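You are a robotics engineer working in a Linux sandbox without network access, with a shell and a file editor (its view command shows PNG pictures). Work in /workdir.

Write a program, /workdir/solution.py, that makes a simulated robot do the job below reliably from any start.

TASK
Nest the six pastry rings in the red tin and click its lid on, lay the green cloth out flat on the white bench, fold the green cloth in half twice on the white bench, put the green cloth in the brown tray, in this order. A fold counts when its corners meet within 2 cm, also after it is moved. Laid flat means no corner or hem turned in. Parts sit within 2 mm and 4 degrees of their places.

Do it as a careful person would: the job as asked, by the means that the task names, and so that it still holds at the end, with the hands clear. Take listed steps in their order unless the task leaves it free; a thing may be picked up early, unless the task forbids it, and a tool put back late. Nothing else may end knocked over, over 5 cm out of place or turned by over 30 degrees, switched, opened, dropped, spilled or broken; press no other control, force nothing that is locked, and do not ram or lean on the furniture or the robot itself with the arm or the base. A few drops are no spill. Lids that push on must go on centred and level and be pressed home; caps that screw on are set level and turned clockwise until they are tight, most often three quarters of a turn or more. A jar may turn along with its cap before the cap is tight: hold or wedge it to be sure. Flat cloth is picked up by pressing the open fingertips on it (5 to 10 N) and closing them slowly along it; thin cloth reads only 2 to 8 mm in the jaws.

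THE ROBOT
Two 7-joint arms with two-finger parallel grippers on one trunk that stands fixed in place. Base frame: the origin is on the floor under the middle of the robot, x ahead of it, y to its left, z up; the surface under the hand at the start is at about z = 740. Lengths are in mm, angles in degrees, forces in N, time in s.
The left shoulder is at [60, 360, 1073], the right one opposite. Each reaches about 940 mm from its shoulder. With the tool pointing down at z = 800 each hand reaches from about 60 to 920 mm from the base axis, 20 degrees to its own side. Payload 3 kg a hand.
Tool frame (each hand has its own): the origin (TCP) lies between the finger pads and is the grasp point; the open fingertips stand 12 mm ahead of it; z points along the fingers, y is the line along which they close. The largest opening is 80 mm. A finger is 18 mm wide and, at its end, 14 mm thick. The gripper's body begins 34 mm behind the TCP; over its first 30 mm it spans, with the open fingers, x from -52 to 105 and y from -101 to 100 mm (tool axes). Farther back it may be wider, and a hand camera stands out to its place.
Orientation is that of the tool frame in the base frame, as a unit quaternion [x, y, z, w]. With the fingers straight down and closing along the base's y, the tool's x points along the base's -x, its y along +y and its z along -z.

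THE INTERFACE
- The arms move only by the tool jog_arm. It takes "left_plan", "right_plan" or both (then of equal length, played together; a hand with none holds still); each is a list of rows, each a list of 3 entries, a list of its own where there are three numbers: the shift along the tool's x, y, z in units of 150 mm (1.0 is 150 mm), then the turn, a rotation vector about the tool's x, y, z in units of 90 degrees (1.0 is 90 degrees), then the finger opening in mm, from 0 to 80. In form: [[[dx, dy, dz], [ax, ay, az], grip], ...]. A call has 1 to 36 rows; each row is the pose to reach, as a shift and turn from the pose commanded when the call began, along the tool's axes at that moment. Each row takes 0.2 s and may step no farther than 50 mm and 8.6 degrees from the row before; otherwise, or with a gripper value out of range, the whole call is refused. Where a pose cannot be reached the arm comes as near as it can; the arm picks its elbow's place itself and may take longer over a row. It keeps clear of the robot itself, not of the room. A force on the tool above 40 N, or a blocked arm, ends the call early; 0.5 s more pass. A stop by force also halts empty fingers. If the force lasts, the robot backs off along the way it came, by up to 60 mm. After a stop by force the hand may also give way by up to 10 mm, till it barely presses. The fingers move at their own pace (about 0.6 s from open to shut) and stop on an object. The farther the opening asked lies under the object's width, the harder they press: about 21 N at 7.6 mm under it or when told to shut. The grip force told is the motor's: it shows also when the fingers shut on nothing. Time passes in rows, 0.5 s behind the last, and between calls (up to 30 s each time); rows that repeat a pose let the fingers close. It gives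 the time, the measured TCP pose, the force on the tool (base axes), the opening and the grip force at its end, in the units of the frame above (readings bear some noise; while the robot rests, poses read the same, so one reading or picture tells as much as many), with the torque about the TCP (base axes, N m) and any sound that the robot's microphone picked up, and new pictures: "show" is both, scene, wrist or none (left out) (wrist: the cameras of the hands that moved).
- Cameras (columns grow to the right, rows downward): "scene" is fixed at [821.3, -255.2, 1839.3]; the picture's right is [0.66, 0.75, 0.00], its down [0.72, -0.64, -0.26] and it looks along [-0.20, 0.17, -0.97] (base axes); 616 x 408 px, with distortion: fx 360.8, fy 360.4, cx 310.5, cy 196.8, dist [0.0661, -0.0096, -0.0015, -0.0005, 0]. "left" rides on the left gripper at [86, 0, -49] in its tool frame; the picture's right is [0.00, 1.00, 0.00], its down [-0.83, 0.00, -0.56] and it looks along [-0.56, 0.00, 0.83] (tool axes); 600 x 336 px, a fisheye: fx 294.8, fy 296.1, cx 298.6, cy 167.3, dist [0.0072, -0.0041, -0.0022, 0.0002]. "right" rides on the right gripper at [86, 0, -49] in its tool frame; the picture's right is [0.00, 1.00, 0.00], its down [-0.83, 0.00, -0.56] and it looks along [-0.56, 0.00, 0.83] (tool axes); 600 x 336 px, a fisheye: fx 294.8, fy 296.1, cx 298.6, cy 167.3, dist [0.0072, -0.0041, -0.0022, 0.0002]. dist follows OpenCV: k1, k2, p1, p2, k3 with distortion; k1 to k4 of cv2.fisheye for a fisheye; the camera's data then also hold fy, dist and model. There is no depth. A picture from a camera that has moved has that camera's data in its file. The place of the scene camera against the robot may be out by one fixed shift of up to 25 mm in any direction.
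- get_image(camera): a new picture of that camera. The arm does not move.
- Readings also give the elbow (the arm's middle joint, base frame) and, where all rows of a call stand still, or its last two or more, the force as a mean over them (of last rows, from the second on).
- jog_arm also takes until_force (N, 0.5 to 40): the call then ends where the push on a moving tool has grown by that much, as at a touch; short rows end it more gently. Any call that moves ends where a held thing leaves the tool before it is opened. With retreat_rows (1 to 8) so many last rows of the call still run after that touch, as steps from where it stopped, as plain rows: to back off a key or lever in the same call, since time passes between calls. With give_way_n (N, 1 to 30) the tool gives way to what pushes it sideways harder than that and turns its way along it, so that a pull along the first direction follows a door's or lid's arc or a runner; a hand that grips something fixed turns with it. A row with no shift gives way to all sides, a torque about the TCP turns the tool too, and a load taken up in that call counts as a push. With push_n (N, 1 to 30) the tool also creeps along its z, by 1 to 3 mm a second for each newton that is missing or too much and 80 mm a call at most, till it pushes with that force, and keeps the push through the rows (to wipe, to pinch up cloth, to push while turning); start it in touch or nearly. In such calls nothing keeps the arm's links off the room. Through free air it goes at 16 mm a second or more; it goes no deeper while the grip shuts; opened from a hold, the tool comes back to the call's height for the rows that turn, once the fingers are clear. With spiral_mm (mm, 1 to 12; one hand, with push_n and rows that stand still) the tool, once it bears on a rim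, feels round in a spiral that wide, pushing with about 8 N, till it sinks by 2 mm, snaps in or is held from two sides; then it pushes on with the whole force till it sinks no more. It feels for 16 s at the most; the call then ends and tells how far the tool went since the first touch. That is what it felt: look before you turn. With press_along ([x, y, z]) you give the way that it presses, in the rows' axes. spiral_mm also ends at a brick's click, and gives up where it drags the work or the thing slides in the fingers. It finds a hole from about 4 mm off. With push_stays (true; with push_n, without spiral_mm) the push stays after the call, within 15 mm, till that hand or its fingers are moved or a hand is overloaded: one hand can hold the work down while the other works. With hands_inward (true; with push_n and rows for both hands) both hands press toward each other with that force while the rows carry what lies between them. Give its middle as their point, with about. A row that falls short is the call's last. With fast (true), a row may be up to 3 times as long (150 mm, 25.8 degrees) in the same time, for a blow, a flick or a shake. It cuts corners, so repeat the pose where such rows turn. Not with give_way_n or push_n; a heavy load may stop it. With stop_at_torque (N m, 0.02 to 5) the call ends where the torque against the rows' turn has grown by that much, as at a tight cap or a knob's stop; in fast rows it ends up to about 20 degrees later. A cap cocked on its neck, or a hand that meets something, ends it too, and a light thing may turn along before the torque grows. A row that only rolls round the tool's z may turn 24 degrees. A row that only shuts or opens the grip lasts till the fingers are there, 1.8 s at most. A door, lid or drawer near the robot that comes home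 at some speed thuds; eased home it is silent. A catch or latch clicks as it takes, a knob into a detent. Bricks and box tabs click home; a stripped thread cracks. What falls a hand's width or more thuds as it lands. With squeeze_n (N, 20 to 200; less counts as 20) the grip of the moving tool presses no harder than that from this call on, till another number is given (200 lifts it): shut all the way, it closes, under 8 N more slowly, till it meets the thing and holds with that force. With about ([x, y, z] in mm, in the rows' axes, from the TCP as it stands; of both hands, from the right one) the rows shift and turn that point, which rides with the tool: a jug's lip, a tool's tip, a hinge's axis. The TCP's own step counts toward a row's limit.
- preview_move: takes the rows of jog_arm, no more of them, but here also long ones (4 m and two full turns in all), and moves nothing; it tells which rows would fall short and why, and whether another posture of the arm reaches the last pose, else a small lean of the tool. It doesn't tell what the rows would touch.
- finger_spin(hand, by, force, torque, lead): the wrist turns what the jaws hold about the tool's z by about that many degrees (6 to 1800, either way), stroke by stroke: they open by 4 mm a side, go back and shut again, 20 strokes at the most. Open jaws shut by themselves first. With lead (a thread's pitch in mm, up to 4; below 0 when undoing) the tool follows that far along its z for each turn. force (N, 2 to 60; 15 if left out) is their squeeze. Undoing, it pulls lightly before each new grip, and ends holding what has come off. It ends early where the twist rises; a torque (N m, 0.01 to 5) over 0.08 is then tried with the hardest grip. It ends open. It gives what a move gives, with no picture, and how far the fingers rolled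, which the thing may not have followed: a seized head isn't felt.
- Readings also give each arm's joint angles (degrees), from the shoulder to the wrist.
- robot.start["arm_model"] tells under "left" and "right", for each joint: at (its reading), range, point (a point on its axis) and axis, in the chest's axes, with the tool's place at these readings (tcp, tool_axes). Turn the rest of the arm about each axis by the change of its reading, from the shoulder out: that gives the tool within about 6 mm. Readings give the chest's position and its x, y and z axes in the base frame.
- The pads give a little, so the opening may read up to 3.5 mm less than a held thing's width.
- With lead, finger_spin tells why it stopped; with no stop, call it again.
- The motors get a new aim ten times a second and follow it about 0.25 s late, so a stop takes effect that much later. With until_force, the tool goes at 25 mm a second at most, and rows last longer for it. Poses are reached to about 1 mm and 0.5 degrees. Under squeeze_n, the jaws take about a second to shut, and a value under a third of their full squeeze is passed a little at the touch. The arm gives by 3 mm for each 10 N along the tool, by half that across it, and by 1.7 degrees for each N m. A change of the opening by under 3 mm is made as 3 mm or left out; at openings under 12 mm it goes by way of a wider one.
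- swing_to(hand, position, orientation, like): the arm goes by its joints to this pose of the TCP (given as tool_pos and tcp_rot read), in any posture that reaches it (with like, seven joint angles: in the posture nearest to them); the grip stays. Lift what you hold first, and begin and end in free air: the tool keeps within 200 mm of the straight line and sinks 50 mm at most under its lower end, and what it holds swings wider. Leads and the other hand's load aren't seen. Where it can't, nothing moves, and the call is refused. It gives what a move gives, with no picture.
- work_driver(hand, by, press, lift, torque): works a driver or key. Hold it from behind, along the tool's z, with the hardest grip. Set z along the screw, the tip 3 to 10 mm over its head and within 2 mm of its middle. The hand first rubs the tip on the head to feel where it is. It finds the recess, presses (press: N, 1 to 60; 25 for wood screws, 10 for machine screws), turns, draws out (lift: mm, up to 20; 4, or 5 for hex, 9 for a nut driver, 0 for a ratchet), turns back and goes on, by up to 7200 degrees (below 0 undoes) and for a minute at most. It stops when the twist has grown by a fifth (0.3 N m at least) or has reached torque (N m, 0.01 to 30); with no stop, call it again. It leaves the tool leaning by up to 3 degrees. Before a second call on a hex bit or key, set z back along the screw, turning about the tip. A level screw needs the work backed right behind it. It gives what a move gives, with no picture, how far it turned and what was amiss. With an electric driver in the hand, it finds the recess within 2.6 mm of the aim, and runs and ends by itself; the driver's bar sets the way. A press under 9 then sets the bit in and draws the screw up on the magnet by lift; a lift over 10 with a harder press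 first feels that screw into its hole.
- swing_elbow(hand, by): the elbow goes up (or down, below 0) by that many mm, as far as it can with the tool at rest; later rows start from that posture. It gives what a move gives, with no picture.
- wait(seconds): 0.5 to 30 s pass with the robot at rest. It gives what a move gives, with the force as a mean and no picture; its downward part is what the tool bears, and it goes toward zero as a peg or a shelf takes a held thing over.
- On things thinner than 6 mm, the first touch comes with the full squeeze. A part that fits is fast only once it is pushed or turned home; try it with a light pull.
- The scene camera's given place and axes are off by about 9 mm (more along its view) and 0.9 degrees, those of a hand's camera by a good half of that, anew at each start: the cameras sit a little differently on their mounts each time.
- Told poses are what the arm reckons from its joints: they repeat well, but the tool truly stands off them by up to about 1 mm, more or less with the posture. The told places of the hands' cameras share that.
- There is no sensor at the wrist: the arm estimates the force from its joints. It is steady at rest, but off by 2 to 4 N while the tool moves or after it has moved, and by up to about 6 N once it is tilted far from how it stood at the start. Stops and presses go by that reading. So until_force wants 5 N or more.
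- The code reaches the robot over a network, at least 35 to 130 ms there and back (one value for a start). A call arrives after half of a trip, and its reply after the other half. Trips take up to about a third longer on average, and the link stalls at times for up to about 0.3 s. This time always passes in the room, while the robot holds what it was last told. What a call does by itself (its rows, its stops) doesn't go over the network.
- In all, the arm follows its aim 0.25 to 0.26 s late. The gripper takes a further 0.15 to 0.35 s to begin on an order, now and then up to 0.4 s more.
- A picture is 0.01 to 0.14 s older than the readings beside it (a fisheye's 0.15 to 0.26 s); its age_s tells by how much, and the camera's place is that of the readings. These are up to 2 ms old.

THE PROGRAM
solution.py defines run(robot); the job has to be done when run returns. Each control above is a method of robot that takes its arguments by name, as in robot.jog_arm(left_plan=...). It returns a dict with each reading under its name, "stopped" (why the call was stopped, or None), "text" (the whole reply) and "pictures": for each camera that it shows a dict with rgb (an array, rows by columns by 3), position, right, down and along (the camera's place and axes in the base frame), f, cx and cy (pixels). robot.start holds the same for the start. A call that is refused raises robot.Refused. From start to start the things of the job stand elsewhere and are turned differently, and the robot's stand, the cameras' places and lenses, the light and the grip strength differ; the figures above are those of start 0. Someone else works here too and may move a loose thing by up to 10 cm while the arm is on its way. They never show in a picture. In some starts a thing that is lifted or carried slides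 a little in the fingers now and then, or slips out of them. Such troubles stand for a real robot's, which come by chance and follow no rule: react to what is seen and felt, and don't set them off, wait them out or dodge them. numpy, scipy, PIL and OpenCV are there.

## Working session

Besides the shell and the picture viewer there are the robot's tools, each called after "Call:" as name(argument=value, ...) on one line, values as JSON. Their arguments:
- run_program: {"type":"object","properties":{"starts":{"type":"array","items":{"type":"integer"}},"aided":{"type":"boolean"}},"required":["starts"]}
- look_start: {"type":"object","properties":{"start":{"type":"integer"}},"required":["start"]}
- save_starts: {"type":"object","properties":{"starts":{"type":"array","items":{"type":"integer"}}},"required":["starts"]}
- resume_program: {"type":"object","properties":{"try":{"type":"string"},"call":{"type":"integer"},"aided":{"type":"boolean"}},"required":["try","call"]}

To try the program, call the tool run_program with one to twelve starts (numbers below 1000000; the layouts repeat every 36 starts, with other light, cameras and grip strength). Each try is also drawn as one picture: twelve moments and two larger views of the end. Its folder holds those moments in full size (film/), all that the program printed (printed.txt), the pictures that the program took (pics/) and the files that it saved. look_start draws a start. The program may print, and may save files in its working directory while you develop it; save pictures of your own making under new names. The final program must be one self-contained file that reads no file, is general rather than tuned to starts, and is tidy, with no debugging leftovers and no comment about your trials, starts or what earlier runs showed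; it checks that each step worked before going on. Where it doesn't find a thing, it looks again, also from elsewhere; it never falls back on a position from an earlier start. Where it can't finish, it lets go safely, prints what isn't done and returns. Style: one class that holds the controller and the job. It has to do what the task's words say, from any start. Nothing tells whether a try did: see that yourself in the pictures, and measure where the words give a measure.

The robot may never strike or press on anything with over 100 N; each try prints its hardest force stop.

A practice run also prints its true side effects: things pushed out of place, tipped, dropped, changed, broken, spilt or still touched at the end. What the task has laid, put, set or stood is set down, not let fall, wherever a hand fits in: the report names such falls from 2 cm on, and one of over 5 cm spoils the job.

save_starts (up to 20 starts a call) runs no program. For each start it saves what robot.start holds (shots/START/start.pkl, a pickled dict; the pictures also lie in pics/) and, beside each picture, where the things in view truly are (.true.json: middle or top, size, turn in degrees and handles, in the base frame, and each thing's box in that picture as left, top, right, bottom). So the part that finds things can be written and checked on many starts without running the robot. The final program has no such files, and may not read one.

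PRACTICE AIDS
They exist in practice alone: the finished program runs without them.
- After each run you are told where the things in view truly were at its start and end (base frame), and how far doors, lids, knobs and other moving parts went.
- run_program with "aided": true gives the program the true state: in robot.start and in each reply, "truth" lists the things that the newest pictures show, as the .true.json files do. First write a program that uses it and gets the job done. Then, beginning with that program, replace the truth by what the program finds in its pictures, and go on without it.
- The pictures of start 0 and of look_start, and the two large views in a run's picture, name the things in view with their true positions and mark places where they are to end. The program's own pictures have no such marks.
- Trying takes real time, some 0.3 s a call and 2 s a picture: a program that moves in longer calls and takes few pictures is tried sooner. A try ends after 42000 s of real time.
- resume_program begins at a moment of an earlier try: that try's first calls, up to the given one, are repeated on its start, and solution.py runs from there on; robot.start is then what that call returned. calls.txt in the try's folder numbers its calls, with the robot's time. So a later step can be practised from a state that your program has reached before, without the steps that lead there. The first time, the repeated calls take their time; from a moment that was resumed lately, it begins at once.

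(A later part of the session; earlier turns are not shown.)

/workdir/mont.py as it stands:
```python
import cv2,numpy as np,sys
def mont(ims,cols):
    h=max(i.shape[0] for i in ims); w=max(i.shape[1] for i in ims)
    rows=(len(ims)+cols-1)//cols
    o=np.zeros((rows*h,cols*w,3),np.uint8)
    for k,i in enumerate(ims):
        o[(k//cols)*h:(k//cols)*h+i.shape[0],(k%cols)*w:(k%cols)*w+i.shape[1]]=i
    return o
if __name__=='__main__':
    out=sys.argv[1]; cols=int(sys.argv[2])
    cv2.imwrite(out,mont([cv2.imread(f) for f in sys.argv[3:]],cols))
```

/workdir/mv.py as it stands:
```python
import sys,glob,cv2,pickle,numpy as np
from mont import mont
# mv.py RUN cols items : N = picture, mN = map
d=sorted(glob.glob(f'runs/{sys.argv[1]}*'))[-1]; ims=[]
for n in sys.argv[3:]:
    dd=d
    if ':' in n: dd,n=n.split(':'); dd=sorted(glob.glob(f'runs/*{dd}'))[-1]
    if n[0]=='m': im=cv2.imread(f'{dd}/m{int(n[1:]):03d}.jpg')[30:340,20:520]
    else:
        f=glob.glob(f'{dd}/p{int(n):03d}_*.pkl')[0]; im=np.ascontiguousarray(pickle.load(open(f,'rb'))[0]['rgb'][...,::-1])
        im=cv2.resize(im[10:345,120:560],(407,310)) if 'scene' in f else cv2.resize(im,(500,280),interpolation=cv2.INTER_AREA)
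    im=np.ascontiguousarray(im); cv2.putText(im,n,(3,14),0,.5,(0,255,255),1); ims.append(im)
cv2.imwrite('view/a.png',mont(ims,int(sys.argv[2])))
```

```bash
cd /workdir; cut -c1-250 runs/026_start27/log.txt; python3 mv.py 026 3 5 6 7 10 11 12;  tail -1 runs/026_start27/calls.txt
```

```text
[666s p1] work [560.  35.]
[668s p2] see_cloth right area 88 (458,-218 a80 b4 r2) (632,-213 a95 b4 r1) (637,282 a81 b5 r1) (461,288 a84 b2 r1)
      own [[634,-208,744],[632,-208,741],[635,286,743],[637,282,746]] open 0.49 top 752.0
[668s p2] [547.   34.7] 143.16858925738012 179.73199975066052
[678s p2]   ! left hand out of reach, approached as far as the arm can: row 2 (row 2: the arm would meet the other arm; short by 11.0 mm and 0.0 degrees)
[687s p3] pressed [(array([476.6,  34.8, 756.3]), array([-0.7,  1.4, 11.1])), (array([618.7,  34.7, 756.3]), array([ 1.4, -2. , 10.4]))]
[696s p3] closed [(array([477.3,  34.8, 756.2]), array([ 0.6,  0.6, 11.8]), 5.3), (array([618.6,  35.5, 756.4]), array([ 1.1, -0.2, 10.3]), 4.0)]
[696s p4] own [[635,-175,743],[633,-177,741],[630,258,743],[633,252,746]] open 0.44 top 774.0
[699s p6]   ! left hand out of reach, approached as far as the arm can: row 2 (row 2: the arm would meet the other arm; short by 17.0 mm and 0.0 degrees)
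[699s p6] SHORT [array([475. ,  35.5, 826.8,  -0.3, -11.9,   0. ]), array([617.1,  33.4, 840.6, 179.6, -12.3,   0.2])]
[699s p7] own [[634,-146,744],[631,-148,741],[638,219,743],[640,212,746]] open 0.37 top 857.0 3.5 4.0
[704s p7]   ! right hand out of reach, approached as far as the arm can: row 14 (row 14: the arm is stretched; short by 10.0 mm and 3.0 degrees)
[704s p7] SHORT [array([ 719.9,   96.7, 1005.1,  -66.1,  -11.6,   -5. ]), array([ 760.4,  -25.3, 1006.3,  114.7,  -11.9,    4.4])]
[704s p8] own [[751,-61,785],[761,-48,777],[794,-43,776],[800,-45,784]] open 0.05 top 1022.0
[709s p9] own [[683,-56,742],[700,-45,741],[717,-55,741],[711,-56,746]] open 0.25 top 782.0 [ 0.4 -1.9 -1.1] [0.8 3.4 2.9]
[720s p12] see_cloth right area 45 (466,-61 a86 b3 r1) (716,-58 a90 b3 r1) (715,122 a92 b3 r1) (466,120 a87 b1 r1)
      own [[683,-56,742],[700,-45,741],[718,-55,741],[712,-56,746]] open 0.26 top 762.0
[720s p12] END real 295
400 720.2 s get_image
```

View /workdir/view/a.png

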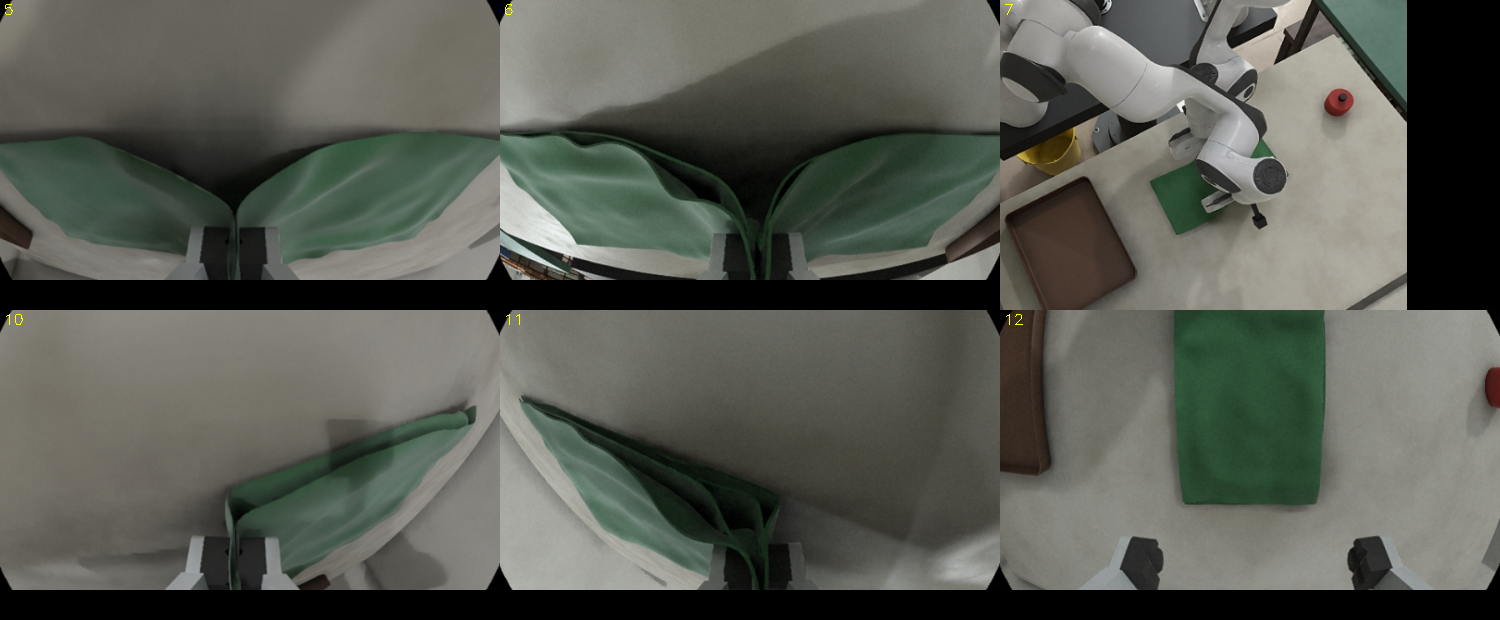

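```bash
cd /workdir && ls && wc -l src/*.py dev/*.py && cat src/10_head.py src/20_cloth_vision.py
```

```text
__pycache__
build.sh
dev
dump.py
mont.py
mv.py
pics
pk.py
runs
shots
solution.py
src
start0
view
  411 src/10_head.py
   68 src/20_cloth_vision.py
  162 src/30_control.py
  427 src/40_rings.py
  118 src/50_cloth.py
   61 dev/base.py
   22 dev/c1.py
   24 dev/c2.py
   61 dev/c3.py
   17 dev/c4.py
   44 dev/cd.py
   14 dev/cl.py
   45 dev/dev.py
   23 dev/e1.py
   28 dev/e2.py
   13 dev/e3.py
   10 dev/e4.py
   29 dev/kin.py
   16 dev/off.py
    2 dev/r4.py
   12 dev/t1.py
   25 dev/t10.py
   15 dev/t11.py
   29 dev/t2.py
   39 dev/t3.py
   22 dev/t4.py
   16 dev/t5.py
   25 dev/t6.py
   20 dev/t7.py
   11 dev/t8.py
   23 dev/t9.py
 1832 total
"""Nest the pastry rings, close the tin, then spread, fold and stow the cloth.

Lengths are in mm and angles in degrees, in the robot's base frame.  A pose is
[x, y, z, yaw, tilt, roll]: all angles zero is the tool pointing down with its
camera on the robot's side, and a positive tilt raises the camera's side.
"""
from types import SimpleNamespace

import cv2
import numpy as np
from scipy.ndimage import gaussian_filter1d, minimum_filter1d
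from scipy.optimize import least_squares
from scipy.spatial.transform import Rotation

LEFT, RIGHT = "left", "right"
HANDS = (LEFT, RIGHT)
SIDE = {LEFT: 1, RIGHT: -1}
OTHER = {LEFT: RIGHT, RIGHT: LEFT}
DOWN = np.diag([-1.0, 1.0, -1.0])
UP = np.array([0.0, 0.0, 1.0])

BENCH_Z = 740.0
TIP = 12.0                  # fingertips ahead of the TCP
CAMERA = np.array([86.0, 0.0, -49.0])       # a hand's camera, in its tool frame
TILTS = (0, 10, 19, 27)     # a leaning hand reaches farther
TIN_FLOOR = 3.0
LID_SEAT = 10.0             # the closed lid's lower edge above the bench
KNOB_TOP = 49.0
KNOB = 22.0
SAFE_Z = 880.0              # a hand at this height clears all that lies on the bench

CLOTH = (500.0, 350.0)
PRESS_Z = BENCH_Z + TIP     # the TCP when the fingertips touch the bench

CELL = 2.0                  # maps of the bench: rows along x, columns along y
MAP_ORIGIN = np.array([150.0, -760.0])
MAP_SHAPE = (460, 720)

# Hue range and least saturation of each colour, after white balance.
COLOURS = {
    "teal": (168, 205, 0.25), "pink": (322, 352, 0.22), "orange": (11, 29, 0.42),
    "yellow": (33, 58, 0.30), "green": (95, 134, 0.20), "purple": (245, 290, 0.20),
    "red": (350, 370, 0.36), "brown": (7, 32, 0.22), "cloth": (115, 166, 0.17),
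}
# Colour, radius and height of the round things; for the tin, of its red band.
ROUND = {
    "teal": ("teal", 11.4, 30.0), "pink": ("pink", 14.8, 30.0),
    "orange": ("orange", 18.3, 30.0), "yellow": ("yellow", 21.8, 30.0),
    "green": ("green", 25.3, 30.0), "purple": ("purple", 28.8, 30.0),
    "lid": ("red", 36.4, 28.4), "tin": ("red", 36.1, 10.3),
}
RINGS = ("teal", "pink", "orange", "yellow", "green", "purple")


class Failed(Exception):
    """A step of the job could not be done."""


# ---------------------------------------------------------------- geometry

def unit(v):
    v = np.asarray(v, float)
    return v / np.maximum(np.linalg.norm(v, axis=-1, keepdims=True), 1e-9)


def heading(v):
    return float(np.degrees(np.arctan2(v[1], v[0])))


def direction(angle):
    return np.array([np.cos(np.radians(angle)), np.sin(np.radians(angle))])


def across(v):
    """The plane vector v turned a quarter turn to the left."""
    return np.array([-v[1], v[0]])


def wrap(angle, period=360.0):
    return (angle + period / 2) % period - period / 2


def pose_at(xy, z, yaw=0.0, tilt=0.0, roll=0.0):
    return np.array([xy[0], xy[1], z, yaw, tilt, roll], float)


def raised(pose, z):
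    return np.r_[pose[:2], z, pose[3:]]


def shifted(pose, by):
    return pose + np.r_[by, np.zeros(6 - len(by))]


def tool_axes(pose):
    """The tool's axes in the base frame, as columns."""
    (sa, sb, sc), (ca, cb, cc) = np.sin(np.radians(pose[3:])), np.cos(np.radians(pose[3:]))
    return np.array([[ca * cb, ca * sb * sc - sa * cc, ca * sb * cc + sa * sc],
                     [sa * cb, sa * sb * sc + ca * cc, sa * sb * cc - ca * sc],
                     [-sb, cb * sc, cb * cc]]) @ DOWN


# ---------------------------------------------------------------- pictures

def lens_angle(shot, theta):
    k, t2 = shot.dist, theta * theta
    return theta * (1 + t2 * (k[0] + t2 * (k[1] + t2 * (k[2] + t2 * k[3]))))


def project(shot, points):
    """Pixels at which a hand camera sees points."""
    local = (np.asarray(points, float) - shot.eye) @ shot.axes.T
    radial = np.maximum(np.hypot(local[..., 0], local[..., 1]), 1e-9)
    scale = lens_angle(shot, np.minimum(np.arctan2(radial, local[..., 2]), 1.6)) / radial
    return local[..., :2] * scale[..., None] * shot.focal + shot.centre


def unproject(shot, pixels, z):
    """Where the rays through pixels meet the level z."""
    plane = (np.asarray(pixels, float) - shot.centre) / shot.focal
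    seen = np.maximum(np.linalg.norm(plane, axis=-1), 1e-9)
    theta = seen
    for _ in range(4):
        theta = theta + seen - lens_angle(shot, theta)
    rays = np.concatenate([plane * (np.sin(theta) / seen)[..., None],
                           np.cos(theta)[..., None]], axis=-1) @ shot.axes
    return shot.eye + rays * ((z - shot.eye[2]) / np.minimum(rays[..., 2:], -1e-3))


def sample(image, pixels, outside=0.0):
    """An image's values at pixels, interpolated."""
    flat = np.asarray(pixels, np.float32).reshape(-1, 2)
    rows = np.resize(flat, (-(-len(flat) // 512), 512, 2))
    values = cv2.remap(image, rows, None, cv2.INTER_LINEAR,
                       borderMode=cv2.BORDER_CONSTANT, borderValue=outside)
    return values.ravel()[:len(flat)].reshape(np.shape(pixels)[:-1])


def correct_mount(shot, offset):
    """Applies a calibration: the mount's shift and turn, and how far blur moves an edge."""
    shot.eye = shot.told_eye + offset[:3] @ shot.told_axes
    shot.axes = Rotation.from_rotvec(offset[3:6], degrees=True).as_matrix() @ shot.told_axes
    shot.fringe = offset[6]


def bench_tint(rgb):
    """The colour cast of a picture that shows mostly bench."""
    pixels = rgb[20:240:4, 60:-60:4].reshape(-1, 3).astype(np.float32) + 1
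    pixels = pixels[pixels.mean(axis=1) > np.percentile(pixels.mean(axis=1), 55)]
    return np.median(pixels / pixels.mean(axis=1, keepdims=True), axis=0)


def make_shot(picture, hand, pose, gap, tint, offset):
    """A hand camera's picture, white-balanced, with its geometry and blind spots."""
    rgb = cv2.GaussianBlur(picture["rgb"].astype(np.float32), (0, 0), 0.7) / tint
    hsv = cv2.cvtColor((rgb / 255).astype(np.float32), cv2.COLOR_RGB2HSV)
    light = (picture["rgb"] / (255 * tint)).astype(np.float32) ** 2.2
    shot = SimpleNamespace(
        purity=cv2.GaussianBlur(np.ptp(light, axis=2), (0, 0), 0.7) * 400,
        hand=hand, pose=pose, hue=hsv[..., 0], saturation=hsv[..., 1],
        chroma=np.ptp(rgb, axis=2).astype(np.float32), grey=rgb.mean(axis=2).astype(np.float32),
        told_eye=np.array(picture["position"], float),
        told_axes=np.array([picture["right"], picture["down"], picture["along"]], float),
        focal=np.array([picture["f"], picture["fy"]]), dist=picture["dist"],
        centre=np.array([picture["cx"], picture["cy"]]), masks={}, lookups={})
    correct_mount(shot, offset)
    blind = np.zeros(shot.hue.shape, np.uint8)
    for side in (-1, 1):
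        finger = np.array([[x, side * (gap / 2 + y), z] for x in (-11, 11)
                           for y, z in ((0, 13), (15, 13), (0, -14), (20, -6), (42, -34))])
        hull = cv2.convexHull(project(shot, pose[:3] + finger @ tool_axes(pose).T).astype(np.int32))
        cv2.fillConvexPoly(blind, hull, 1)
    blind = cv2.dilate(blind, np.ones((3, 3), np.uint8), iterations=5 if offset.any() else 16)
    rows, columns = np.indices(blind.shape)
    blind[np.hypot(columns - shot.centre[0], rows - shot.centre[1]) > 305] = 1
    shot.visible = (1 - blind).astype(np.float32)
    return shot


def colour_mask(shot, colour):
    if colour not in shot.masks:
        low, high, saturation = COLOURS[colour]
        mask = ((shot.hue - low) % 360 < high - low) & (shot.saturation > saturation)
        shot.masks[colour] = (mask & (shot.chroma > 5)).astype(np.float32)
    return shot.masks[colour]


def to_cells(xy):
    """Map pixels (column, row) of places on the bench."""
    return ((np.asarray(xy)[..., :2] - MAP_ORIGIN) / CELL)[..., ::-1]


def to_bench(cells):
    return np.asarray(cells, float)[..., ::-1] * CELL + MAP_ORIGIN


def map_of(shot, image, z=BENCH_Z + 2):
    """An image of a shot, laid out on the bench's map."""
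    if z not in shot.lookups:
        xy = to_bench(np.indices(MAP_SHAPE)[::-1].transpose(1, 2, 0))
        shot.lookups[z] = project(shot, np.dstack([xy, np.full(MAP_SHAPE, z)])).astype(np.float32)
    return cv2.remap(image, shot.lookups[z], None, cv2.INTER_LINEAR)


def disc(size):
    return cv2.getStructuringElement(cv2.MORPH_ELLIPSE, (size, size))


# ---------------------------------------------------------------- round things

def label(name):
    return name + " ring" if name in RINGS else name


def width(name):
    """How wide a thing is where it is held."""
    return KNOB if name == "lid" else 2 * ROUND[name][1]


def hold_height(name):
    """The TCP above the foot of a held thing."""
    return 47.0 if name == "lid" else 32.0


def close_views(grasp):
    """Poses above a grasp, to either side, from which the camera sees the thing's wall well."""
    axes = tool_axes(grasp)
    behind = np.linalg.norm((axes @ CAMERA)[:2])
    aside = np.sqrt(max(0.0, (84 + 1.2 * grasp[4]) ** 2 - behind ** 2))
    return [shifted(grasp, side * axes[:, 1] + 48 * UP) for side in {-aside, aside}]


def sight(shot, point):
    """The level direction in which a camera sees a point."""
    return unit((point - shot.eye) * [1, 1, 0])


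def cross_bearings(shots, readings, point=None):
    """A vector, and the error along the line of sight that its readings in several shots share."""
    sights = [sight(shot, readings[0] if point is None else point) for shot in shots]
    terms = np.vstack([np.c_[np.eye(3), along] for along in sights])
    solution = np.linalg.lstsq(terms, np.ravel(readings), rcond=None)[0]
    return np.r_[solution[:2], readings[0][2]], solution[3]


def outline(shot, name, foot, axis=UP):
    """Points on a round thing's silhouette, from its foot, and their normals in the picture."""
    _, radius, height = ROUND[name]
    first = unit(np.cross(axis, [0.3, 1.0, 0.7]))
    angles = np.linspace(0, 2 * np.pi, 64, endpoint=False)[:, None]
    radial = np.cos(angles) * first + np.sin(angles) * np.cross(axis, first)
    view = shot.eye - foot
    along = view @ axis
    facing = radial @ view > radius
    on_foot = facing if along > 0 else ~facing
    on_top = ~facing if along > height else facing
    if 0 < along <= height:
        on_foot = on_top = facing
    if name == "tin":
        on_top = np.zeros_like(facing)
    nested = name in RINGS and abs(foot[2] - BENCH_Z - TIN_FLOOR) < 1e-6
    if nested:                              # the tin hides the lower part of the wall
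        on_foot = np.zeros_like(facing)
    points = [radial[on_foot] * radius, radial[on_top] * radius + axis * height]
    tangents = [np.cross(axis, radial[on_foot]), np.cross(axis, radial[on_top])]
    level = view - along * axis
    if np.linalg.norm(level) > radius + 1:
        cosine = radius / np.linalg.norm(level)
        steps = np.arange(17.5 if nested else 2.5, height - 1, 3.0)[:, None]
        for side in (-1, 1):
            edge = cosine * unit(level) + side * np.sqrt(1 - cosine ** 2) * np.cross(axis, unit(level))
            points.append(edge * radius + steps * axis)
            tangents.append(np.tile(axis, (len(steps), 1)))
    points, tangents = np.vstack(points), np.vstack(tangents)
    pixels = project(shot, foot + points)
    normals = unit(project(shot, foot + points + 0.2 * tangents) - pixels)[:, ::-1] * [1, -1]
    outward = pixels - project(shot, foot + axis * height / 2)
    return points, normals * np.sign((normals * outward).sum(axis=1))[:, None]


def find_edges(shot, name, foot, axis=UP, reach=4.0):
    """Pairs a thing's silhouette with the edges of its colour in the picture."""
    points, normals = outline(shot, name, foot, axis)
    if len(points) < 8:
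        return SimpleNamespace(points=points[:0], normals=normals[:0], pixels=normals[:0], seen=0)
    pixels = project(shot, foot + points)
    steps = np.arange(-reach - 3, reach + 3.1, 0.5)
    lines = pixels[:, None] + steps[:, None] * normals[:, None]
    seen = sample(shot.visible, lines[:, [len(steps) // 2 - 6, len(steps) // 2 + 6]]).min(axis=1) > 0.9
    total = np.cumsum(sample(colour_mask(shot, ROUND[name][0]), lines), axis=1)
    drop = (2 * total[:, 4:-4] - total[:, :-8] - total[:, 8:]) / 4
    best = np.argmax(drop - 0.02 * np.abs(steps[4:-4]), axis=1)
    rows = np.arange(len(points))
    chroma = sample(shot.purity, lines)
    window = np.clip(best[:, None] + np.arange(-1, 9), 0, len(steps) - 2)
    fall = np.maximum(chroma[rows[:, None], window] - chroma[rows[:, None], window + 1], 0) ** 2
    shift = ((steps[window] + 0.25) * fall).sum(axis=1) / np.maximum(fall.sum(axis=1), 1e-6)
    found = pixels + shift[:, None] * normals
    good = seen & (drop[rows, best] > 0.5) & (fall.sum(axis=1) > 0.02) & (sample(shot.visible, found) > 0.9)
    return SimpleNamespace(points=points[good], normals=normals[good], pixels=found[good],
                           seen=int(seen.sum()))


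def edge_errors(shot, edges, foot, turn=None):
    points = edges.points if turn is None else edges.points @ turn.T
    return ((project(shot, foot + points) - edges.pixels) * edges.normals).sum(axis=1) + shot.fringe


def fit_round(shot, name, foot, shifts=np.eye(3)[:2], axis=UP, hinges=(), reaches=(6, 3, 2)):
    """Fits a round thing's silhouette; it may shift along `shifts` and turn about `hinges`."""
    foot, count = np.array(foot, float), len(shifts)
    hinges = np.reshape(hinges, (-1, 3))
    # The last unknown swells the silhouette: light and shade move a colour's edge a little.
    stiffness = np.r_[np.full(count + len(hinges), 0.03), 4.0 if count == 3 or name == "tin" else 0.8]

    def turn(x):
        return Rotation.from_rotvec(x[count:-1] @ hinges, degrees=True).as_matrix()

    def errors(x):
        return np.r_[edge_errors(shot, edges, foot + x[:count] @ shifts, turn(x)) + x[-1], stiffness * x]

    for reach in reaches:
        edges = find_edges(shot, name, foot, axis, reach)
        if len(edges.points) < 10:
            return SimpleNamespace(foot=foot, axis=axis, match=0.0, count=0)
        result = least_squares(errors, np.zeros(len(stiffness)), loss="soft_l1", f_scale=0.4, max_nfev=15)
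        foot, axis = foot + result.x[:count] @ shifts, turn(result.x) @ axis
    pixel = np.linalg.norm(foot - shot.eye) / shot.focal[0]
    close = int((np.abs(result.fun[:len(edges.points)]) < max(1.1, 0.55 / pixel)).sum())
    match = close / max(edges.seen, 24) if abs(result.x[-1]) < 1.3 + 0.7 / pixel else 0.0
    return SimpleNamespace(foot=foot, axis=axis, match=match, count=close)


def detect_round(shot, name, z=BENCH_Z):
    """Fits of an upright round thing at the patches of its colour, the best first."""
    colour, radius, height = ROUND[name]
    mask = colour_mask(shot, colour)
    patches = cv2.dilate((mask * shot.visible).astype(np.uint8), np.ones((3, 3), np.uint8))
    _, _, stats, centres = cv2.connectedComponentsWithStats(patches)
    span = np.linspace(-1, 1, 21) * (radius + 15)
    grid = np.stack(np.meshgrid(span, span, [0.0]), axis=-1).reshape(-1, 3)
    fits = []
    for index in 1 + np.argsort(-stats[1:, cv2.CC_STAT_AREA])[:5]:
        guess = np.r_[unproject(shot, centres[index], z + height / 2)[:2], z]
        if stats[index, cv2.CC_STAT_AREA] < 30 or np.linalg.norm(guess - shot.eye) > 850:
            continue
        points, normals = outline(shot, name, guess)
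        if len(points) < 8:
            continue
        pixels = project(shot, guess + grid[:, None] + points[::2])
        margin = max(1.2, 0.6 * (span[1] - span[0]) * shot.focal[0] / np.linalg.norm(guess - shot.eye))
        score = (sample(mask, pixels - margin * normals[::2])
                 * (1 - sample(mask, pixels + margin * normals[::2], 1.0))).sum(axis=1)
        fit = fit_round(shot, name, guess + grid[np.argmax(score)], reaches=(3 * margin + 2, 3, 2))
        if name == "tin" and sample(mask, project(shot, fit.foot + 20 * UP)) > 0.5:
            continue
        if fit.match > 0.45:
            fits.append(fit)
    return sorted(fits, key=lambda fit: -fit.match)


def detect_lying(shot, name):
    """The best fit of a ring that lies on its side, or None."""
    colour, radius, height = ROUND[name]
    mask = (colour_mask(shot, colour) * shot.visible).astype(np.uint8)
    _, _, stats, centres = cv2.connectedComponentsWithStats(cv2.dilate(mask, np.ones((5, 5), np.uint8)))
    fits = []
    for index in 1 + np.argsort(-stats[1:, cv2.CC_STAT_AREA])[:2]:
        middle = unproject(shot, centres[index], BENCH_Z + radius)
        if stats[index, cv2.CC_STAT_AREA] > 80 and np.linalg.norm(middle - shot.eye) < 600:
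            for angle in range(0, 180, 20):
                axis = np.r_[direction(angle), 0.0]
                fits.append(fit_round(shot, name, middle - axis * height / 2, axis=axis, hinges=[UP],
                                      reaches=(12, 6, 3, 2)))
    return max((fit for fit in fits if fit.match > 0.65), key=lambda fit: fit.match, default=None)


def hide_round(shot, name, foot, axis):
    """Marks what a round thing covers in a picture as not visible."""
    hull = cv2.convexHull(project(shot, foot + outline(shot, name, foot, axis)[0]).astype(np.int32))
    cv2.fillConvexPoly(shot.visible, hull, 0.0)
    cv2.polylines(shot.visible, [hull], True, 0.0, 5)


def adjust_mounts(shots, places, offsets):
    """Refines the cameras' mounts and the things' places together, from many views."""
    names, hands = list(places), sorted({shot.hand for shot in shots})
    prior = np.tile([0.1] * 3 + [1.0] * 4, len(hands))
    x = np.r_[np.ravel([offsets[hand] for hand in hands]), np.ravel([places[n][:2] for n in names])]

    def unpack(x):
        mounts = dict(zip(hands, x[:len(prior)].reshape(-1, 7)))
        for shot in shots:
            correct_mount(shot, mounts[shot.hand])
        return mounts, {n: np.r_[xy, BENCH_Z] for n, xy in zip(names, x[len(prior):].reshape(-1, 2))}

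    def errors(x):
        feet = unpack(x)[1]
        return np.concatenate([edge_errors(shot, edges, feet[name]) for shot, name, edges in pairs]
                              + [prior * x[:len(prior)], 0.01 * (x - first)])

    for slack in (25, 6):
        feet, pairs, first = unpack(x)[1], [], x.copy()
        for shot in shots:
            for name in names:
                fit = fit_round(shot, name, feet[name], reaches=(12, 4, 2))
                if fit.match > 0.6 and name != "tin" and np.linalg.norm(fit.foot - feet[name]) < slack:
                    pairs.append((shot, name, find_edges(shot, name, fit.foot, reach=2)))
        result = least_squares(errors, x, loss="soft_l1", f_scale=0.5, max_nfev=30, x_scale="jac")
        x = result.x
    return unpack(x)


# ---------------------------------------------------------------- the cloth in pictures

def cloth_map(shots, z=BENCH_Z + 2):
    """The map cells that the cloth covers."""
    seen = sum(map_of(shot, shot.visible, z) for shot in shots)
    green = sum(map_of(shot, colour_mask(shot, "cloth") * shot.visible, z) for shot in shots)
    mask = (green > np.maximum(0.5 * seen, 0.3)).astype(np.uint8)
    mask = cv2.morphologyEx(cv2.morphologyEx(mask, cv2.MORPH_OPEN, disc(3)), cv2.MORPH_CLOSE, disc(3))
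    return mask, seen > 0.5


def border(mask, near):
    """The outline, anticlockwise in even steps, of the big patch of a map that is nearest to a place."""
    contours = cv2.findContours(mask, cv2.RETR_EXTERNAL, cv2.CHAIN_APPROX_NONE)[0]
    contours = [c for c in contours if cv2.contourArea(c) * CELL ** 2 > 4000]
    if not contours:
        raise Failed("the cloth is not found")
    spot = tuple(float(v) for v in to_cells(near))
    points = to_bench(max(contours, key=lambda c: cv2.pointPolygonTest(c, spot, True))[:, 0])
    points = gaussian_filter1d(points, 1.2, axis=0, mode="wrap")
    if area(points) < 0:
        points = points[::-1]
    closed = np.vstack([points, points[:1]])
    run = np.r_[0, np.cumsum(np.linalg.norm(np.diff(closed, axis=0), axis=1))]
    steps = np.arange(0, run[-1] - 1, CELL)
    points = np.c_[np.interp(steps, run, closed[:, 0]), np.interp(steps, run, closed[:, 1])]
    tangents = unit(np.roll(points, -2, axis=0) - np.roll(points, 2, axis=0))
    return points + 0.45 * CELL * tangents[:, ::-1] * [1, -1]


def cross(a, b):
    return a[..., 0] * b[..., 1] - a[..., 1] * b[..., 0]


def area(points):
    return cross(points, np.roll(points, -1, axis=0)).sum() / 2


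def fit_line(points):
    """A point on the line through these points, and its direction from the first to the last."""
    middle = points.mean(axis=0)
    along = np.linalg.svd(points - middle)[2][0]
    return middle, along * np.sign((points[-1] - points[0]) @ along)


def meet(first, second):
    """Where two lines cross."""
    return first[0] + first[1] * cross(second[0] - first[0], second[1]) / cross(first[1], second[1])


def find_corners(points):
    """The jutting corners of an outline."""
    ahead, behind = (unit(np.roll(points, -step, axis=0) - points) for step in (14, -14))
    angles = np.degrees(np.arctan2(cross(ahead, behind), (ahead * behind).sum(axis=1))) % 360
    corners = []
    for index in np.flatnonzero((angles < 135) & (angles == minimum_filter1d(angles, 29, mode="wrap"))):
        sides = [np.take(points, index + way * np.arange(3, 22), axis=0, mode="wrap") for way in (1, -1)]
        lines = [fit_line(side) for side in sides]
        angle = np.degrees(np.arccos(np.clip(lines[0][1] @ lines[1][1], -1, 1)))
        apex = meet(*lines) if 25 < angle < 150 else points[index]
        blunt = float(np.linalg.norm(apex - points[index]))
        corners.append(SimpleNamespace(
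            index=index, tip=apex if blunt < 5 else points[index], angle=angle, blunt=blunt,
            inward=unit(ahead[index] + behind[index]), edges=[line[1] for line in lines],
            rough=max(np.abs(cross(side - line[0], line[1])).max() for side, line in zip(sides, lines))))
    return corners
```

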